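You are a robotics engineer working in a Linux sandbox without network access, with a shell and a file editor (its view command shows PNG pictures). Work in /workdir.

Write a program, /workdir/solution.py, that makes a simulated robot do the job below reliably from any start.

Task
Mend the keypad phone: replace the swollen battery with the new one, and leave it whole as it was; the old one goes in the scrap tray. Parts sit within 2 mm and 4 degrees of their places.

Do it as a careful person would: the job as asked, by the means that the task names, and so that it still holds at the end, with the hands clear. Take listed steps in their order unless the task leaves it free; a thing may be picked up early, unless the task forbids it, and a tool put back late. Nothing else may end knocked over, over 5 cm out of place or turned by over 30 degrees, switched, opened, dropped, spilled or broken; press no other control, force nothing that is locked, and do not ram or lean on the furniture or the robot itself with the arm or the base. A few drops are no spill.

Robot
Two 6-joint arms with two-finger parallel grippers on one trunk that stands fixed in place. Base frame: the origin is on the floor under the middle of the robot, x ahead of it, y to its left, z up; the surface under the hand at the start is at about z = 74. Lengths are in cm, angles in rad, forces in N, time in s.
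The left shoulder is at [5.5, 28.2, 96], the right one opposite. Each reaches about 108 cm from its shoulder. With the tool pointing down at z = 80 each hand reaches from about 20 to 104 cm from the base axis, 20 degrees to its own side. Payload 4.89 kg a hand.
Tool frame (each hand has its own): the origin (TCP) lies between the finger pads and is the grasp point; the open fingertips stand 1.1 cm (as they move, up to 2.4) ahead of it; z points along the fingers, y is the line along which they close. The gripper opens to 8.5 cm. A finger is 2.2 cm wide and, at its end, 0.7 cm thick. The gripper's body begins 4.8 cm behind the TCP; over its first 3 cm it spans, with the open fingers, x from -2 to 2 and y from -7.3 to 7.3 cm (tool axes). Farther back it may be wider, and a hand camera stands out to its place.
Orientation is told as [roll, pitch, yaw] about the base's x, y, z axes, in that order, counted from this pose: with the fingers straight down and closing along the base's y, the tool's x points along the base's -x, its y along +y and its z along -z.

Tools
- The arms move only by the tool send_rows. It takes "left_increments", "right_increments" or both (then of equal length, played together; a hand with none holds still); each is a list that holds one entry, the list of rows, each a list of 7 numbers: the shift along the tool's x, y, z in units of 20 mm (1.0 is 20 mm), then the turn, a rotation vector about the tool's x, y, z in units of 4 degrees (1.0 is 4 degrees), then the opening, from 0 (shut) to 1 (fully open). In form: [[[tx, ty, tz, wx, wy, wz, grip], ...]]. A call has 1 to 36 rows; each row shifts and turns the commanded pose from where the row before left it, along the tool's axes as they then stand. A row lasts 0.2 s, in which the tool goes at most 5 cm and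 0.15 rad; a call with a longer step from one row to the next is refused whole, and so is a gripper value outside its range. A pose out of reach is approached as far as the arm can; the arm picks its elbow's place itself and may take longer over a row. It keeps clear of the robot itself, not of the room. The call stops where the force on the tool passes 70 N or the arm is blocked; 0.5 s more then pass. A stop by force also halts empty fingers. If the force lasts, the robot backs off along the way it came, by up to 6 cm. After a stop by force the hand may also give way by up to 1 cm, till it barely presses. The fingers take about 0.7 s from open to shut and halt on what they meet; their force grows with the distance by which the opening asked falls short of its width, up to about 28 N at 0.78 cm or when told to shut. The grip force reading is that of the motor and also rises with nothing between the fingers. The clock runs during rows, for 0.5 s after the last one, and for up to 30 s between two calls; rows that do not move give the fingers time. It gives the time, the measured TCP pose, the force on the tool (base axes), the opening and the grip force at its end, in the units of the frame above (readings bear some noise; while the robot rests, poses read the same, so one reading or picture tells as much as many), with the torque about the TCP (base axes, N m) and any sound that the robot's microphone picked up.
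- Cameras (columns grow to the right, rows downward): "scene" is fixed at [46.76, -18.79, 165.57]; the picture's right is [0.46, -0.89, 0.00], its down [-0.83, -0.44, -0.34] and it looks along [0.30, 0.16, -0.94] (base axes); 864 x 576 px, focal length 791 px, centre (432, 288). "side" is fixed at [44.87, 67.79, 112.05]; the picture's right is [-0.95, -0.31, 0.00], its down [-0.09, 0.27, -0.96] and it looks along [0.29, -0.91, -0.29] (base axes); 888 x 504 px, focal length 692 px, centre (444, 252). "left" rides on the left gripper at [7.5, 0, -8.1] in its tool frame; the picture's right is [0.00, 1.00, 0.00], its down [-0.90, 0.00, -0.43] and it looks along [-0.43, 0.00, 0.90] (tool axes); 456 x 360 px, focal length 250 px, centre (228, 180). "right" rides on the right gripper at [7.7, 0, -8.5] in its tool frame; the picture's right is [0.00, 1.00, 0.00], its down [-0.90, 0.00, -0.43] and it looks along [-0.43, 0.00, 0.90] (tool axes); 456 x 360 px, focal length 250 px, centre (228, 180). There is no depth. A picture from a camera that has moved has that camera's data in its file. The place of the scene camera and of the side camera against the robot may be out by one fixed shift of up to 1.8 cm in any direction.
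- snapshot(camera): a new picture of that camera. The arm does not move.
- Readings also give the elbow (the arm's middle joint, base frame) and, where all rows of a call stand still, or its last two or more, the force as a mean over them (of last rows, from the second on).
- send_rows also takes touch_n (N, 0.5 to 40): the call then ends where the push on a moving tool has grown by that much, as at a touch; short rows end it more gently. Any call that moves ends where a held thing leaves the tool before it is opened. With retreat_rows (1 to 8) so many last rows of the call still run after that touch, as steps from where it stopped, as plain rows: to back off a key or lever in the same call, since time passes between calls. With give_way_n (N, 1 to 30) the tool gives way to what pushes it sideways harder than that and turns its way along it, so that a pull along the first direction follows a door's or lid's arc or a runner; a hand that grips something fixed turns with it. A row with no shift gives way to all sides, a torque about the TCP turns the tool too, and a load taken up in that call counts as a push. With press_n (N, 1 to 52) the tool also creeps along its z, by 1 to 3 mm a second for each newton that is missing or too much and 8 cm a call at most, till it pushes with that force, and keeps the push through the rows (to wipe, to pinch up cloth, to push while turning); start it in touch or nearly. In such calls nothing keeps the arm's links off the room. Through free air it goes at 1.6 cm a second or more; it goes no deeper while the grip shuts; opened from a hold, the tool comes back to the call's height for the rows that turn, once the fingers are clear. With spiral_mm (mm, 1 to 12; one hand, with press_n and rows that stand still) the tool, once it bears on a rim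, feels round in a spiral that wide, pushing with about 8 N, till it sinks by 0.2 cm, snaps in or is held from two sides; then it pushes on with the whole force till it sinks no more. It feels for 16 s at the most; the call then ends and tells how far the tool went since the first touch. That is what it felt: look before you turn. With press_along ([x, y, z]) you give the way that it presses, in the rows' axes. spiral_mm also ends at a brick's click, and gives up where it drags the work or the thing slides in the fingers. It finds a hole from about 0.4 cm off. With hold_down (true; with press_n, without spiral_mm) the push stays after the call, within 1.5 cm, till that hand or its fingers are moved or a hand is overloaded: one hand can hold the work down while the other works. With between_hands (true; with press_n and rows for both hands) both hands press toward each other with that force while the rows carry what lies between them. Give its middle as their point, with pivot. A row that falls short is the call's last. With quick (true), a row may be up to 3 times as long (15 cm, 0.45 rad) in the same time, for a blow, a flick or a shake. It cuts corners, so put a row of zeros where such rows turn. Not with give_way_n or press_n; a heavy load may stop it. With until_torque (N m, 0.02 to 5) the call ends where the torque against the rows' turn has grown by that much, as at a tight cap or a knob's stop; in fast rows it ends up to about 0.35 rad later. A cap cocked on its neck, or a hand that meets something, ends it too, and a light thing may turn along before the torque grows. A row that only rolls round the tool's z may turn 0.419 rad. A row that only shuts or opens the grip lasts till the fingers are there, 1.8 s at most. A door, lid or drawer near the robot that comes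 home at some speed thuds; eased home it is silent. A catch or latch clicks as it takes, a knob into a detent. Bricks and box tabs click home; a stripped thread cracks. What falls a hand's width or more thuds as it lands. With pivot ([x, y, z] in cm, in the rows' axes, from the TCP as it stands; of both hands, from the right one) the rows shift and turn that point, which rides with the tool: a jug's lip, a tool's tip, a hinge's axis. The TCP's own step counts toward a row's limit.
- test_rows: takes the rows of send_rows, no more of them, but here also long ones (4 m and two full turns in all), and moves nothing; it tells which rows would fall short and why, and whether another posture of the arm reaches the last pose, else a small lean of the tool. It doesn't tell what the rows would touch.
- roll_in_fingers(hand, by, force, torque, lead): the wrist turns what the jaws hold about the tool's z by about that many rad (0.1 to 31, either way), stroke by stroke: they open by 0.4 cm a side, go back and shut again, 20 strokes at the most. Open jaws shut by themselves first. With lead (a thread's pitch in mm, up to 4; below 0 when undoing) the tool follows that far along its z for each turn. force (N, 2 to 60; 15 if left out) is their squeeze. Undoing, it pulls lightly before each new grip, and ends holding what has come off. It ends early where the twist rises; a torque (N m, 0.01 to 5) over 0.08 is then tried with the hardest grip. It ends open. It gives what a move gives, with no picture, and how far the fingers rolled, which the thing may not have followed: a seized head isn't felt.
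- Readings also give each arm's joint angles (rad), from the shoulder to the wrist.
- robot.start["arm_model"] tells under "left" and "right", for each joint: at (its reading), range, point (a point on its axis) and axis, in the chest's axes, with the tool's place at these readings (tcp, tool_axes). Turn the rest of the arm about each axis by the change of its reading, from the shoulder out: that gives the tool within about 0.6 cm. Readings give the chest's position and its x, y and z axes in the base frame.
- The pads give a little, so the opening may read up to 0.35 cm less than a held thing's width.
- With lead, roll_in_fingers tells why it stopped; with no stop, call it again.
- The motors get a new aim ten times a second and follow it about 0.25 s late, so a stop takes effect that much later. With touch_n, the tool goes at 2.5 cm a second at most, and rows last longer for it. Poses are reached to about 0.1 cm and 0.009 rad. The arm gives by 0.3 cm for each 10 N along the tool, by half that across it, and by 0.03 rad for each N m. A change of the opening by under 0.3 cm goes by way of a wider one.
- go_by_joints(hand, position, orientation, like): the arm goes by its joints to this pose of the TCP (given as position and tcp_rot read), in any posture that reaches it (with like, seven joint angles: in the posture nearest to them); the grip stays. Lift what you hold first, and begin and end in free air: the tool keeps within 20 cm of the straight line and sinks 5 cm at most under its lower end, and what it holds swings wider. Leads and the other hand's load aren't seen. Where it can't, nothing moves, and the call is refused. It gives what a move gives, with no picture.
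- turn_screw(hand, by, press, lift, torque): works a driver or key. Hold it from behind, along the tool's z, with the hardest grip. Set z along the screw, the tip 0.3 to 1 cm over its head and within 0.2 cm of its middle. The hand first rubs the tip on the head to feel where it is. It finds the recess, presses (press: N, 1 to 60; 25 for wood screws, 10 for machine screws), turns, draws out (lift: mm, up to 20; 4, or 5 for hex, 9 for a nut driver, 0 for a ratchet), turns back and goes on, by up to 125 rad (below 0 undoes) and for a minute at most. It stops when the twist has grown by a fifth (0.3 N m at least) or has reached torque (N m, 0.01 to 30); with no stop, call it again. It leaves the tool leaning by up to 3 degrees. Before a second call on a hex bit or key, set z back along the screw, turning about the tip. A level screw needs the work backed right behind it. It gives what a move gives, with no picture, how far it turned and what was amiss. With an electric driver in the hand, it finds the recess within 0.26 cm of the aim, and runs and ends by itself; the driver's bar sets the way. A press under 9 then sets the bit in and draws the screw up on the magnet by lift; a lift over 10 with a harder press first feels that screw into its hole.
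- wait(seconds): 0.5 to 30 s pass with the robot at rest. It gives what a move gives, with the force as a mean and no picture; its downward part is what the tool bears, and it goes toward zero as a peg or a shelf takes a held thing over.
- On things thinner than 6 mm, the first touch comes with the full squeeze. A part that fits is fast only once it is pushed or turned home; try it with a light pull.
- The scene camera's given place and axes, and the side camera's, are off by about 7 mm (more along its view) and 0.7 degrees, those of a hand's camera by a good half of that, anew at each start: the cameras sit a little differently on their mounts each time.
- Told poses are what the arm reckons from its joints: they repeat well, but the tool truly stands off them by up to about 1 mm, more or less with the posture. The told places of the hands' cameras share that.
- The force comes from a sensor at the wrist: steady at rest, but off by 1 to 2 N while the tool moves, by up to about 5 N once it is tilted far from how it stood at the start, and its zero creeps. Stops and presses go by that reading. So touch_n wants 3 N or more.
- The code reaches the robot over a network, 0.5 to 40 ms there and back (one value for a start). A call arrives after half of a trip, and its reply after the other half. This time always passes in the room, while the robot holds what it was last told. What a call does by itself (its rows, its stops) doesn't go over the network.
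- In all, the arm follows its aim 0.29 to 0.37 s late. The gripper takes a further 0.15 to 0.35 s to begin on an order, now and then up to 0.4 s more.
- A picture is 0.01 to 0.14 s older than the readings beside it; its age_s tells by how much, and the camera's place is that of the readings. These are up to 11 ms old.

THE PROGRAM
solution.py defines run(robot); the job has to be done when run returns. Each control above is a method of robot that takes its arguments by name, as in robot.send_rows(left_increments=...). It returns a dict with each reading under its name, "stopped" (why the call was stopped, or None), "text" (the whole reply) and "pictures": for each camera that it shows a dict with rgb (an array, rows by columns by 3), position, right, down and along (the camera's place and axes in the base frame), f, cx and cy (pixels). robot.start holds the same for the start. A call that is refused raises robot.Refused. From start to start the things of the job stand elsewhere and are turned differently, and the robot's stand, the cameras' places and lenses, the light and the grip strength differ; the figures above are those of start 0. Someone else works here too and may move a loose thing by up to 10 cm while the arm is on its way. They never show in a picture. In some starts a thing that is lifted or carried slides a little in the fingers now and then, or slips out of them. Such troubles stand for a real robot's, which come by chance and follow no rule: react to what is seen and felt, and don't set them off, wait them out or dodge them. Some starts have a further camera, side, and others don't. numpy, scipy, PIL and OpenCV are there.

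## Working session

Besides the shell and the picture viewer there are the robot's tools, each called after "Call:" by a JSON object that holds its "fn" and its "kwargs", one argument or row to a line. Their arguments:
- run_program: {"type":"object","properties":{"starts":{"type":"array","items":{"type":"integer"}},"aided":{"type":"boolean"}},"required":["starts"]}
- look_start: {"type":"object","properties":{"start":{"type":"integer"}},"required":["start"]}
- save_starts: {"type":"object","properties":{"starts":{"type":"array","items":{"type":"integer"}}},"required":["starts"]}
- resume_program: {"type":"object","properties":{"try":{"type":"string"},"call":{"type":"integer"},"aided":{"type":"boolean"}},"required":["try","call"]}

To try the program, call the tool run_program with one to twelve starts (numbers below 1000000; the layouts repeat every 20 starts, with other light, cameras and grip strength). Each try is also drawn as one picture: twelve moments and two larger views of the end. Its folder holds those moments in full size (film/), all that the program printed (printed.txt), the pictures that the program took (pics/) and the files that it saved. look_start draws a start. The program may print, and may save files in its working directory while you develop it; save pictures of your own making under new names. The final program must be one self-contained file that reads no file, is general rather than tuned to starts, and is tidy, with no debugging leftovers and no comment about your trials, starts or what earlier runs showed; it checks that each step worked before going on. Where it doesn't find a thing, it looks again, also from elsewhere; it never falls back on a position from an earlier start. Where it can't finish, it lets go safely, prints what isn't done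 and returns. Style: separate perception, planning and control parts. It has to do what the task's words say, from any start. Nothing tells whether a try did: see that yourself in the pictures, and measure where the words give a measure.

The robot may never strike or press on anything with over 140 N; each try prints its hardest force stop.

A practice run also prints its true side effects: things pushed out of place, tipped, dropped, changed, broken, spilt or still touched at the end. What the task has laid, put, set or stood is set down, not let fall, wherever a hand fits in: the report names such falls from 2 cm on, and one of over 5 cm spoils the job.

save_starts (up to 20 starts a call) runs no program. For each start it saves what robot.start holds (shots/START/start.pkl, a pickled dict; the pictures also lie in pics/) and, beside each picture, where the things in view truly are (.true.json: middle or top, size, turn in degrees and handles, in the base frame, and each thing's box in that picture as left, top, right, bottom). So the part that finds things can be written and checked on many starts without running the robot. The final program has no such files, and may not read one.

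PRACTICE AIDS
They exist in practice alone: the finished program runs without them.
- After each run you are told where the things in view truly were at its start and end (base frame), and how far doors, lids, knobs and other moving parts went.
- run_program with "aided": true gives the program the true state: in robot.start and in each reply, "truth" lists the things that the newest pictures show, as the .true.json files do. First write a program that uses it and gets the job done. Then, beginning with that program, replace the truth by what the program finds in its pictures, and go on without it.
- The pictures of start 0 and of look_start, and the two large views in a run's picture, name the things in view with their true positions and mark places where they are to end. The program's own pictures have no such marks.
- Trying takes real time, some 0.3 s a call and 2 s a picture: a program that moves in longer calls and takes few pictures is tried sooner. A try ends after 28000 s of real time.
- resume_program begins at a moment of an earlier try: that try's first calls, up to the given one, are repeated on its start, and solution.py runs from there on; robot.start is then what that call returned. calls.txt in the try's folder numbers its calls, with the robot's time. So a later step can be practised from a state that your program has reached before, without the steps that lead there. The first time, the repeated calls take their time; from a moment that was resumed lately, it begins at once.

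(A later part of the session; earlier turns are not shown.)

View /tmp/a.png

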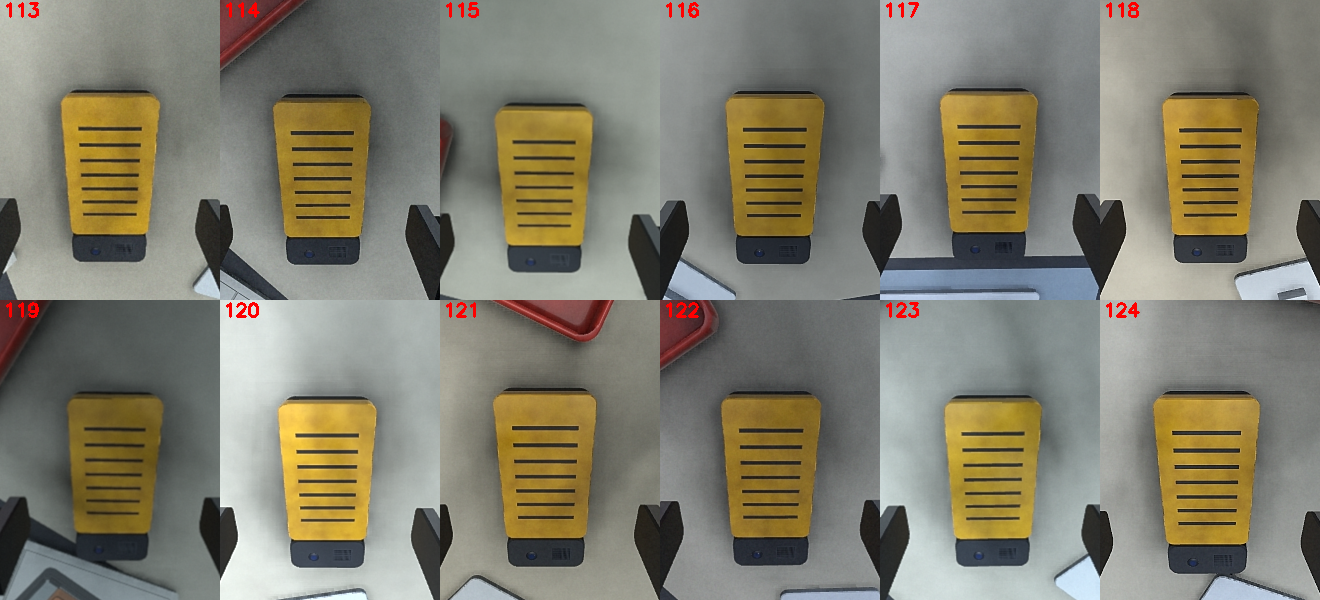

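Call:
{"fn": "run_program", "kwargs": {
  "starts": [125,126,127,128,129,130,131,132]
}}

```text
start 125: the program ran to its end; ended at 201 s after 121 calls; force stops 0; side effects: none; picture: runs/079_start125/film.png
truly, at the start (base frame, cm): keypad phone middle [72.4, -5.6, 75.0], turned -81.0 degrees; new battery middle [78.5, 9.7, 75.6], turned -97.0 degrees; yellow back cover middle [72.6, -7.0, 75.5], turned -81.0 degrees; scrap top [77.5, -22.0, 74.4], turned -90.0 degrees; collet middle [67.5, 25.0, 75.1], turned -90.0 degrees; chuck body middle [67.5, 32.0, 75.4], turned -90.0 degrees; nose piece middle [61.2, 25.0, 75.6], turned -90.0 degrees; ball bearing middle [61.2, 32.0, 75.5], turned -90.0 degrees; winding rod middle [80.6, 31.9, 79.2], turned -90.0 degrees; tool housing middle [80.5, 25.0, 79.0], turned -90.0 degrees; knurled chuck nut middle [74.0, 28.5, 75.3], turned -90.0 degrees; grey parts board middle [71.0, 28.5, 75.4], turned -90.0 degrees; battery board middle [78.5, 9.7, 74.6], turned -97.0 degrees; scrap tray middle [77.5, -22.0, 75.2], turned -90.0 degrees; gearbox middle [80.5, 55.0, 76.6], turned -90.0 degrees; leaflet middle [98.4, 43.5, 87.3], turned -90.0 degrees
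truly, at the end (base frame, cm): keypad phone middle [72.3, -5.6, 75.0], turned -82.0 degrees; new battery middle [72.6, -7.0, 75.3], turned -82.0 degrees; yellow back cover middle [72.5, -7.0, 75.5], turned -81.0 degrees; swollen battery middle [77.3, -22.0, 74.7], turned 90.0 degrees; scrap top [77.5, -22.0, 74.4], turned -90.0 degrees; ball bearing middle [61.2, 32.0, 75.5], turned -90.0 degrees; grey parts board middle [71.0, 58.5, 74.6], turned -90.0 degrees; chuck body middle [67.5, 32.0, 75.4], turned -90.0 degrees; nose piece middle [61.2, 25.0, 75.6], turned -90.0 degrees; scrap tray middle [77.5, -22.0, 75.2], turned -90.0 degrees; collet middle [67.5, 25.0, 75.1], turned -90.0 degrees; gearbox middle [80.5, 55.0, 76.6], turned -90.0 degrees; grey parts board middle [71.0, 28.5, 75.4], turned -90.0 degrees
The phone has its new battery and is closed; the old one is in the scrap tray.

start 126: the program ran to its end; ended at 218 s after 125 calls; force stops 0; side effects: none; picture: runs/079_start126/film.png
truly, at the start (base frame, cm): keypad phone middle [63.0, -2.6, 75.0], turned -145.0 degrees; new battery middle [50.6, 15.1, 75.6], turned -127.0 degrees; yellow back cover middle [61.9, -3.4, 75.5], turned -145.0 degrees; scrap top [62.5, -17.0, 74.4], turned -90.0 degrees; battery board middle [50.6, 15.1, 74.6], turned -127.0 degrees; tool housing middle [65.5, 30.0, 79.0], turned -90.0 degrees; scrap tray middle [62.5, -17.0, 75.2], turned -90.0 degrees; collet middle [52.5, 30.0, 75.1], turned -90.0 degrees; nose piece middle [46.2, 30.0, 75.6], turned -90.0 degrees; knurled chuck nut middle [59.0, 33.5, 75.3], turned -90.0 degrees; winding rod middle [65.6, 36.9, 79.2], turned -90.0 degrees; grey parts board middle [56.0, 33.5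, 75.4], turned -90.0 degrees; chuck body middle [52.5, 37.0, 75.4], turned -90.0 degrees; ball bearing middle [46.2, 37.0, 75.5], turned -90.0 degrees; leaflet middle [84.6, 2.8, 87.3], turned -79.0 degrees
truly, at the end (base frame, cm): keypad phone middle [62.6, -2.4, 75.0], turned -144.0 degrees; new battery middle [61.5, -3.2, 75.3], turned -144.0 degrees; yellow back cover middle [61.5, -3.2, 75.5], turned -144.0 degrees; swollen battery middle [62.4, -16.9, 74.7], turned 90.0 degrees; scrap top [62.5, -17.0, 74.4], turned -90.0 degrees; ball bearing middle [46.2, 37.0, 75.5], turned -90.0 degrees; chuck body middle [52.5, 37.0, 75.4], turned -90.0 degrees; grey parts board middle [56.0, 63.5, 74.6], turned -90.0 degrees; winding rod middle [65.6, 36.9, 79.2], turned -90.0 degrees; nose piece middle [46.2, 30.0, 75.6], turned -90.0 degrees; grey parts board middle [56.0, 33.5, 75.4], turned -90.0 degrees; knurled chuck nut middle [59.0, 33.5, 75.3], turned -90.0 degrees; collet middle [52.5, 30.0, 75.1], turned -90.0 degrees; cleaned phone frame middle [66.0, -62.3, 75.7], turned -90.0 degrees; tool housing middle [65.5, 30.0, 79.0], turned -90.0 degrees; scrap tray middle [62.5, -17.0, 75.2], turned -90.0 degrees
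The phone has its new battery and is closed; the old one is in the scrap tray.

start 127: the program ran to its end; ended at 305 s after 180 calls; force stops 0; side effects: none; picture: runs/079_start127/film.png
truly, at the start (base frame, cm): keypad phone middle [71.2, 5.6, 75.0], turned -113.0 degrees; new battery middle [73.0, 20.4, 75.6], turned -108.0 degrees; yellow back cover middle [70.7, 4.3, 75.5], turned -113.0 degrees; scrap top [77.5, -12.0, 74.4], turned -90.0 degrees; nose piece middle [61.2, 35.0, 75.6], turned -90.0 degrees; ball bearing middle [61.2, 42.0, 75.5], turned -90.0 degrees; chuck body middle [67.5, 42.0, 75.4], turned -90.0 degrees; collet middle [67.5, 35.0, 75.1], turned -90.0 degrees; grey parts board middle [71.0, 38.5, 75.4], turned -90.0 degrees; knurled chuck nut middle [74.0, 38.5, 75.3], turned -90.0 degrees; winding rod middle [80.6, 41.9, 79.2], turned -90.0 degrees; tool housing middle [80.5, 35.0, 79.0], turned -90.0 degrees; scrap tray middle [77.5, -12.0, 75.2], turned -90.0 degrees; battery board middle [73.0, 20.4, 74.6], turned -108.0 degrees; grey parts board middle [71.0, 68.5, 74.6], turned -90.0 degrees; gearbox middle [80.5, 65.0, 76.6], turned -90.0 degrees
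truly, at the end (base frame, cm): keypad phone middle [71.4, 5.7, 75.0], turned -113.0 degrees; new battery middle [70.9, 4.5, 75.3], turned -113.0 degrees; yellow back cover middle [70.9, 4.4, 75.5], turned -113.0 degrees; swollen battery middle [77.6, -12.0, 74.7], turned 90.0 degrees; scrap top [77.5, -12.0, 74.4], turned -90.0 degrees; ball bearing middle [61.2, 42.0, 75.5], turned -90.0 degrees; nose piece middle [61.2, 35.0, 75.6], turned -90.0 degrees; chuck body middle [67.5, 42.0, 75.4], turned -90.0 degrees; collet middle [67.5, 35.0, 75.1], turned -90.0 degrees; grey parts board middle [71.0, 38.5, 75.4], turned -90.0 degrees; grey parts board middle [71.0, 68.5, 74.6], turned -90.0 degrees; knurled chuck nut middle [74.0, 38.5, 75.3], turned -90.0 degrees; winding rod middle [80.6, 41.9, 79.2], turned -90.0 degrees; cleaned phone frame middle [81.0, -57.3, 75.7], turned -90.0 degrees
The phone has its new battery and is closed; the old one is in the scrap tray.

start 128: the program ran to its end; ended at 259 s after 141 calls; force stops 0; side effects: none; picture: runs/079_start128/film.png
truly, at the start (base frame, cm): keypad phone middle [70.9, 12.1, 75.0], turned -62.0 degrees; new battery middle [65.3, 27.0, 75.6], turned -71.0 degrees; yellow back cover middle [71.6, 10.9, 75.5], turned -62.0 degrees; scrap top [72.5, -7.0, 74.4], turned -90.0 degrees; nose piece middle [56.2, 40.0, 75.6], turned -90.0 degrees; ball bearing middle [56.2, 47.0, 75.5], turned -90.0 degrees; collet middle [62.5, 40.0, 75.1], turned -90.0 degrees; chuck body middle [62.5, 47.0, 75.4], turned -90.0 degrees; grey parts board middle [66.0, 43.5, 75.4], turned -90.0 degrees; knurled chuck nut middle [69.0, 43.5, 75.3], turned -90.0 degrees; tool housing middle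 [75.5, 40.0, 79.0], turned -90.0 degrees; winding rod middle [75.6, 46.9, 79.2], turned -90.0 degrees; battery board middle [65.3, 27.0, 74.6], turned -71.0 degrees; scrap tray middle [72.5, -7.0, 75.2], turned -90.0 degrees; leaflet middle [95.7, 0.3, 87.3], turned -104.0 degrees
truly, at the end (base frame, cm): keypad phone middle [71.0, 11.9, 75.0], turned -63.0 degrees; new battery middle [71.7, 10.7, 75.3], turned -63.0 degrees; yellow back cover middle [71.7, 10.7, 75.5], turned -63.0 degrees; swollen battery middle [72.5, -7.1, 74.7], turned -90.0 degrees; scrap top [72.5, -7.0, 74.4], turned -90.0 degrees; ball bearing middle [56.2, 47.0, 75.5], turned -90.0 degrees; nose piece middle [56.2, 40.0, 75.6], turned -90.0 degrees; chuck body middle [62.5, 47.0, 75.4], turned -90.0 degrees; collet middle [62.5, 40.0, 75.1], turned -90.0 degrees; grey parts board middle [66.0, 43.5, 75.4], turned -90.0 degrees; knurled chuck nut middle [69.0, 43.5, 75.3], turned -90.0 degrees; cleaned phone frame middle [76.0, -52.3, 75.7], turned -90.0 degrees; winding rod middle [75.6, 46.9, 79.2], turned -90.0 degrees; tool housing middle [75.5, 40.0, 79.0], turned -90.0 degrees; grey parts board middle [66.0, 73.5, 74.6], turned -90.0 degrees; battery board middle [65.3, 27.0, 74.6], turned -71.0 degrees
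The phone has its new battery and is closed; the old one is in the scrap tray.

start 129: the program ran to its end; ended at 295 s after 167 calls; force stops 0; side effects: none; picture: runs/079_start129/film.png
truly, at the start (base frame, cm): keypad phone middle [65.0, 14.1, 75.0], turned -88.0 degrees; new battery middle [78.3, 23.5, 75.6], turned -103.0 degrees; yellow back cover middle [65.1, 12.7, 75.5], turned -88.0 degrees; scrap top [79.2, 4.1, 74.4], turned 74.0 degrees; nose piece middle [61.2, 40.0, 75.6], turned -90.0 degrees; ball bearing middle [61.2, 47.0, 75.5], turned -90.0 degrees; collet middle [67.5, 40.0, 75.1], turned -90.0 degrees; chuck body middle [67.5, 47.0, 75.4], turned -90.0 degrees; grey parts board middle [71.0, 43.5, 75.4], turned -90.0 degrees; knurled chuck nut middle [74.0, 43.5, 75.3], turned -90.0 degrees; tool housing middle [80.5, 40.0, 79.0], turned -90.0 degrees; winding rod middle [80.6, 46.9, 79.2], turned -90.0 degrees; battery board middle [78.3, 23.5, 74.6], turned -103.0 degrees
truly, at the end (base frame, cm): keypad phone middle [65.0, 14.3, 75.0], turned -88.0 degrees; new battery middle [65.1, 12.9, 75.3], turned -88.0 degrees; yellow back cover middle [65.1, 12.9, 75.5], turned -88.0 degrees; swollen battery middle [79.2, 4.2, 74.7], turned 74.0 degrees; scrap top [79.2, 4.1, 74.4], turned 74.0 degrees; ball bearing middle [61.2, 47.0, 75.5], turned -90.0 degrees; nose piece middle [61.2, 40.0, 75.6], turned -90.0 degrees; chuck body middle [67.5, 47.0, 75.4], turned -90.0 degrees; collet middle [67.5, 40.0, 75.1], turned -90.0 degrees; grey parts board middle [71.0, 43.5, 75.4], turned -90.0 degrees; knurled chuck nut middle [74.0, 43.5, 75.3], turned -90.0 degrees; cleaned phone frame middle [81.0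, -52.3, 75.7], turned -90.0 degrees; winding rod middle [80.6, 46.9, 79.2], turned -90.0 degrees; grey parts board middle [71.0, 73.5, 74.6], turned -90.0 degrees; tool housing middle [80.5, 40.0, 79.0], turned -90.0 degrees
Trying again: the fingers did not shut on the new battery.
The phone has its new battery and is closed; the old one is in the scrap tray.

start 130: the program ran to its end; ended at 214 s after 123 calls; force stops 0; side effects: none; picture: runs/079_start130/film.png
truly, at the start (base frame, cm): keypad phone middle [62.4, -9.4, 75.0], turned -110.0 degrees; new battery middle [56.5, 7.7, 75.6], turned -101.0 degrees; yellow back cover middle [61.9, -10.7, 75.5], turned -110.0 degrees; scrap top [62.5, -27.0, 74.4], turned -90.0 degrees; tool housing middle [65.5, 20.0, 79.0], turned -90.0 degrees; winding rod middle [65.6, 26.9, 79.2], turned -90.0 degrees; knurled chuck nut middle [59.0, 23.5, 75.3], turned -90.0 degrees; battery board middle [56.5, 7.7, 74.6], turned -101.0 degrees; collet middle [52.5, 20.0, 75.1], turned -90.0 degrees; grey parts board middle [56.0, 23.5, 75.4], turned -90.0 degrees; chuck body middle [52.5, 27.0, 75.4], turned -90.0 degrees; nose piece middle [46.2, 20.0, 75.6], turned -90.0 degrees; ball bearing middle [46.2, 27.0, 75.5], turned -90.0 degrees; leaflet middle [83.4, 38.5, 87.3], turned -90.0 degrees; scrap tray middle [62.5, -27.0, 75.2], turned -90.0 degrees; leaflet middle [84.7, -16.5, 87.3], turned -101.0 degrees
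truly, at the end (base frame, cm): keypad phone middle [62.0, -8.9, 75.0], turned -109.0 degrees; new battery middle [61.6, -10.3, 75.3], turned -109.0 degrees; yellow back cover middle [61.6, -10.2, 75.5], turned -109.0 degrees; swollen battery middle [62.5, -26.9, 74.7], turned 90.0 degrees; scrap top [62.5, -27.0, 74.4], turned -90.0 degrees; grey parts board middle [56.0, 53.5, 74.6], turned -90.0 degrees; gearbox middle [65.5, 50.0, 76.6], turned -90.0 degrees; scrap tray middle [62.5, -27.0, 75.2], turned -90.0 degrees; ball bearing middle [46.2, 27.0, 75.5], turned -90.0 degrees; chuck body middle [52.5, 27.0, 75.4], turned -90.0 degrees; winding rod middle [65.6, 26.9, 79.2], turned -90.0 degrees; grey parts board middle [56.0, 23.5, 75.4], turned -90.0 degrees; nose piece middle [46.2, 20.0, 75.6], turned -90.0 degrees; knurled chuck nut middle [59.0, 23.5, 75.3], turned -90.0 degrees; collet middle [52.5, 20.0, 75.1], turned -90.0 degrees; cleaned phone frame middle [66.0, -72.3, 75.7], turned -90.0 degrees
The phone has its new battery and is closed; the old one is in the scrap tray.

start 131: the program ran to its end; ended at 261 s after 149 calls; force stops 0; side effects: none; picture: runs/079_start131/film.png
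truly, at the start (base frame, cm): keypad phone middle [59.4, 13.0, 75.0], turned -78.0 degrees; new battery middle [72.8, 23.9, 75.6], turned -78.0 degrees; yellow back cover middle [59.7, 11.6, 75.5], turned -78.0 degrees; scrap top [67.5, -7.0, 74.4], turned -90.0 degrees; scrap tray middle [67.5, -7.0, 75.2], turned -90.0 degrees; nose piece middle [51.2, 40.0, 75.6], turned -90.0 degrees; collet middle [57.5, 40.0, 75.1], turned -90.0 degrees; ball bearing middle [51.2, 47.0, 75.5], turned -90.0 degrees; chuck body middle [57.5, 47.0, 75.4], turned -90.0 degrees; tool housing middle [70.5, 40.0, 79.0], turned -90.0 degrees; winding rod middle [70.6, 46.9, 79.2], turned -90.0 degrees; knurled chuck nut middle [64.0, 43.5, 75.3], turned -90.0 degrees; grey parts board middle [61.0, 43.5, 75.4], turned -90.0 degrees; leaflet middle [93.8, 7.5, 87.3], turned -102.0 degrees; battery board middle [72.8, 23.9, 74.6], turned -78.0 degrees; leaflet middle [88.4, 58.5, 87.3], turned -90.0 degrees
truly, at the end (base frame, cm): keypad phone middle [59.0, 13.3, 75.0], turned -78.0 degrees; new battery middle [59.3, 12.0, 75.3], turned -78.0 degrees; yellow back cover middle [59.3, 12.0, 75.5], turned -78.0 degrees; swollen battery middle [67.4, -7.0, 74.7], turned 91.0 degrees; scrap top [67.5, -7.0, 74.4], turned -90.0 degrees; ball bearing middle [51.2, 47.0, 75.5], turned -90.0 degrees; nose piece middle [51.2, 40.0, 75.6], turned -90.0 degrees; chuck body middle [57.5, 47.0, 75.4], turned -90.0 degrees; collet middle [57.5, 40.0, 75.1], turned -90.0 degrees; grey parts board middle [61.0, 43.5, 75.4], turned -90.0 degrees; knurled chuck nut middle [64.0, 43.5, 75.3], turned -90.0 degrees; winding rod middle [70.6, 46.9, 79.2], turned -90.0 degrees; cleaned phone frame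 middle [71.0, -52.3, 75.7], turned -90.0 degrees; tool housing middle [70.5, 40.0, 79.0], turned -90.0 degrees; grey parts board middle [61.0, 73.5, 74.6], turned -90.0 degrees; replacement screen middle [78.8, -52.3, 75.4], turned -90.0 degrees
Trying again: the views of the phone do not agree.
The phone has its new battery and is closed; the old one is in the scrap tray.

start 132: the program ran to its end; ended at 304 s after 171 calls; force stops 0; side effects: none; picture: runs/079_start132/film.png
truly, at the start (base frame, cm): keypad phone middle [72.6, -8.6, 75.0], turned -101.0 degrees; new battery middle [60.9, 11.1, 75.6], turned -118.0 degrees; yellow back cover middle [72.3, -10.0, 75.5], turned -101.0 degrees; scrap top [60.7, -8.2, 74.4], turned -179.0 degrees; winding rod middle [70.6, 31.9, 79.2], turned -90.0 degrees; tool housing middle [70.5, 25.0, 79.0], turned -90.0 degrees; knurled chuck nut middle [64.0, 28.5, 75.3], turned -90.0 degrees; grey parts board middle [61.0, 28.5, 75.4], turned -90.0 degrees; chuck body middle [57.5, 32.0, 75.4], turned -90.0 degrees; collet middle [57.5, 25.0, 75.1], turned -90.0 degrees; leaflet middle [88.4, 43.5, 87.3], turned -90.0 degrees; ball bearing middle [51.2, 32.0, 75.5], turned -90.0 degrees; nose piece middle [51.2, 25.0, 75.6], turned -90.0 degrees; battery board middle [60.9, 11.1, 74.6], turned -118.0 degrees; scrap tray middle [60.7, -8.2, 75.2], turned -179.0 degrees; gearbox middle [70.5, 55.0, 76.6], turned -90.0 degrees
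truly, at the end (base frame, cm): keypad phone middle [72.4, -7.9, 75.0], turned -99.0 degrees; new battery middle [72.1, -9.3, 75.3], turned -99.0 degrees; yellow back cover middle [72.2, -9.2, 75.5], turned -99.0 degrees; swollen battery middle [60.8, -8.3, 74.7], turned 91.0 degrees; scrap top [60.7, -8.2, 74.4], turned -179.0 degrees; grey parts board middle [61.0, 58.5, 74.6], turned -90.0 degrees; ball bearing middle [51.2, 32.0, 75.5], turned -90.0 degrees; chuck body middle [57.5, 32.0, 75.4], turned -90.0 degrees; gearbox middle [70.5, 55.0, 76.6], turned -90.0 degrees; nose piece middle [51.2, 25.0, 75.6], turned -90.0 degrees; grey parts board middle [61.0, 28.5, 75.4], turned -90.0 degrees; winding rod middle [70.6, 31.9, 79.2], turned -90.0 degrees; collet middle [57.5, 25.0, 75.1], turned -90.0 degrees; knurled chuck nut middle [64.0, 28.5, 75.3], turned -90.0 degrees; cleaned phone frame middle [71.0, -67.3, 75.7], turned -90.0 degrees; tool housing middle [70.5, 25.0, 79.0], turned -90.0 degrees
Trying again: the new battery slipped from the fingers.
Trying again: the new battery slipped from the fingers.
The phone has its new battery and is closed; the old one is in the scrap tray.
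```

```bash
cd /workdir && cat runs/079_start127/printed.txt; cat > dev/mont.py <<'EOF'
import sys, glob, cv2, numpy as np
d=sys.argv[1]; a,b=int(sys.argv[2]),int(sys.argv[3]); ims=[]
for f in sorted(glob.glob(f'runs/{d}/pics/*_right.png')+glob.glob(f'runs/{d}/pics/*_left.png'), key=lambda s:int(s.split('/')[-1].split('_')[0])):
    n=int(f.split('/')[-1].split('_')[0])
    if a<=n<=b:
        im=cv2.resize(cv2.imread(f),(190,150),interpolation=cv2.INTER_AREA); cv2.putText(im,f.split('/')[-1][:5],(3,14),0,0.5,(0,0,255),1); ims.append(im)
while len(ims)%7: ims.append(np.zeros_like(ims[0]))
cv2.imwrite('/tmp/a.png',np.vstack([np.hstack(ims[i:i+7]) for i in range(0,len(ims),7)]))
EOF
python3 dev/mont.py 079_start127 30 400
```

```text
The phone has its new battery and is closed; the old one is in the scrap tray.
```

View /tmp/a.png

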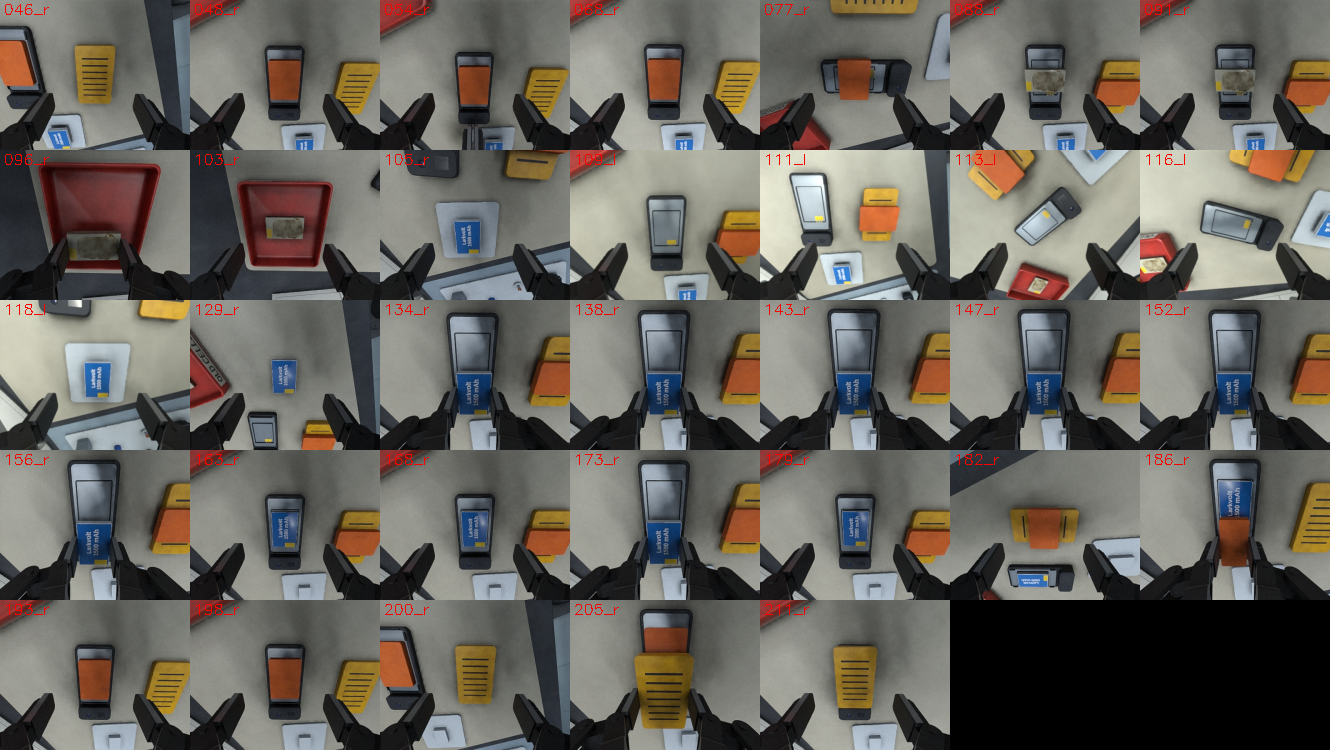

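```bash
cd /workdir && md5sum solution.py && wc -l solution.py && python3 -m py_compile solution.py && echo compiled && diff -rq src src_v078 ; grep -nE "open\(|pickle|truth|imwrite|\.save\(|np\.load|json" solution.py | head; echo ---; grep -niE "start [0-9]+|trial|earlier run|debug|TODO" solution.py | head; echo ---; ls -d runs/078_* runs/079_*; echo ---; for d in runs/078_* runs/079_*; do echo "== $d"; cat $d/printed.txt | head -12; done
```

```text
4925505da1a68f18b781d234787726a2  solution.py
1629 solution.py
compiled
---
---
runs/078_start113
runs/078_start114
runs/078_start115
runs/078_start116
runs/078_start117
runs/078_start118
runs/078_start119
runs/078_start120
runs/078_start121
runs/078_start122
runs/078_start123
runs/078_start124
runs/079_start125
runs/079_start126
runs/079_start127
runs/079_start128
runs/079_start129
runs/079_start130
runs/079_start131
runs/079_start132
---
== runs/078_start113
The phone has its new battery and is closed; the old one is in the scrap tray.
== runs/078_start114
The phone has its new battery and is closed; the old one is in the scrap tray.
== runs/078_start115
The phone has its new battery and is closed; the old one is in the scrap tray.
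== runs/078_start116
Trying again: the hand was stopped while it carried the seal.
The phone has its new battery and is closed; the old one is in the scrap tray.
== runs/078_start117
The phone has its new battery and is closed; the old one is in the scrap tray.
== runs/078_start118
The phone has its new battery and is closed; the old one is in the scrap tray.
== runs/078_start119
The phone has its new battery and is closed; the old one is in the scrap tray.
== runs/078_start120
The phone has its new battery and is closed; the old one is in the scrap tray.
== runs/078_start121
The phone has its new battery and is closed; the old one is in the scrap tray.
== runs/078_start122
The phone has its new battery and is closed; the old one is in the scrap tray.
== runs/078_start123
The phone has its new battery and is closed; the old one is in the scrap tray.
== runs/078_start124
The phone has its new battery and is closed; the old one is in the scrap tray.
== runs/079_start125
The phone has its new battery and is closed; the old one is in the scrap tray.
== runs/079_start126
The phone has its new battery and is closed; the old one is in the scrap tray.
== runs/079_start127
The phone has its new battery and is closed; the old one is in the scrap tray.
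== runs/079_start128
The phone has its new battery and is closed; the old one is in the scrap tray.
== runs/079_start129
Trying again: the fingers did not shut on the new battery.
The phone has its new battery and is closed; the old one is in the scrap tray.
== runs/079_start130
The phone has its new battery and is closed; the old one is in the scrap tray.
== runs/079_start131
Trying again: the views of the phone do not agree.
The phone has its new battery and is closed; the old one is in the scrap tray.
== runs/079_start132
Trying again: the new battery slipped from the fingers.
Trying again: the new battery slipped from the fingers.
The phone has its new battery and is closed; the old one is in the scrap tray.
```

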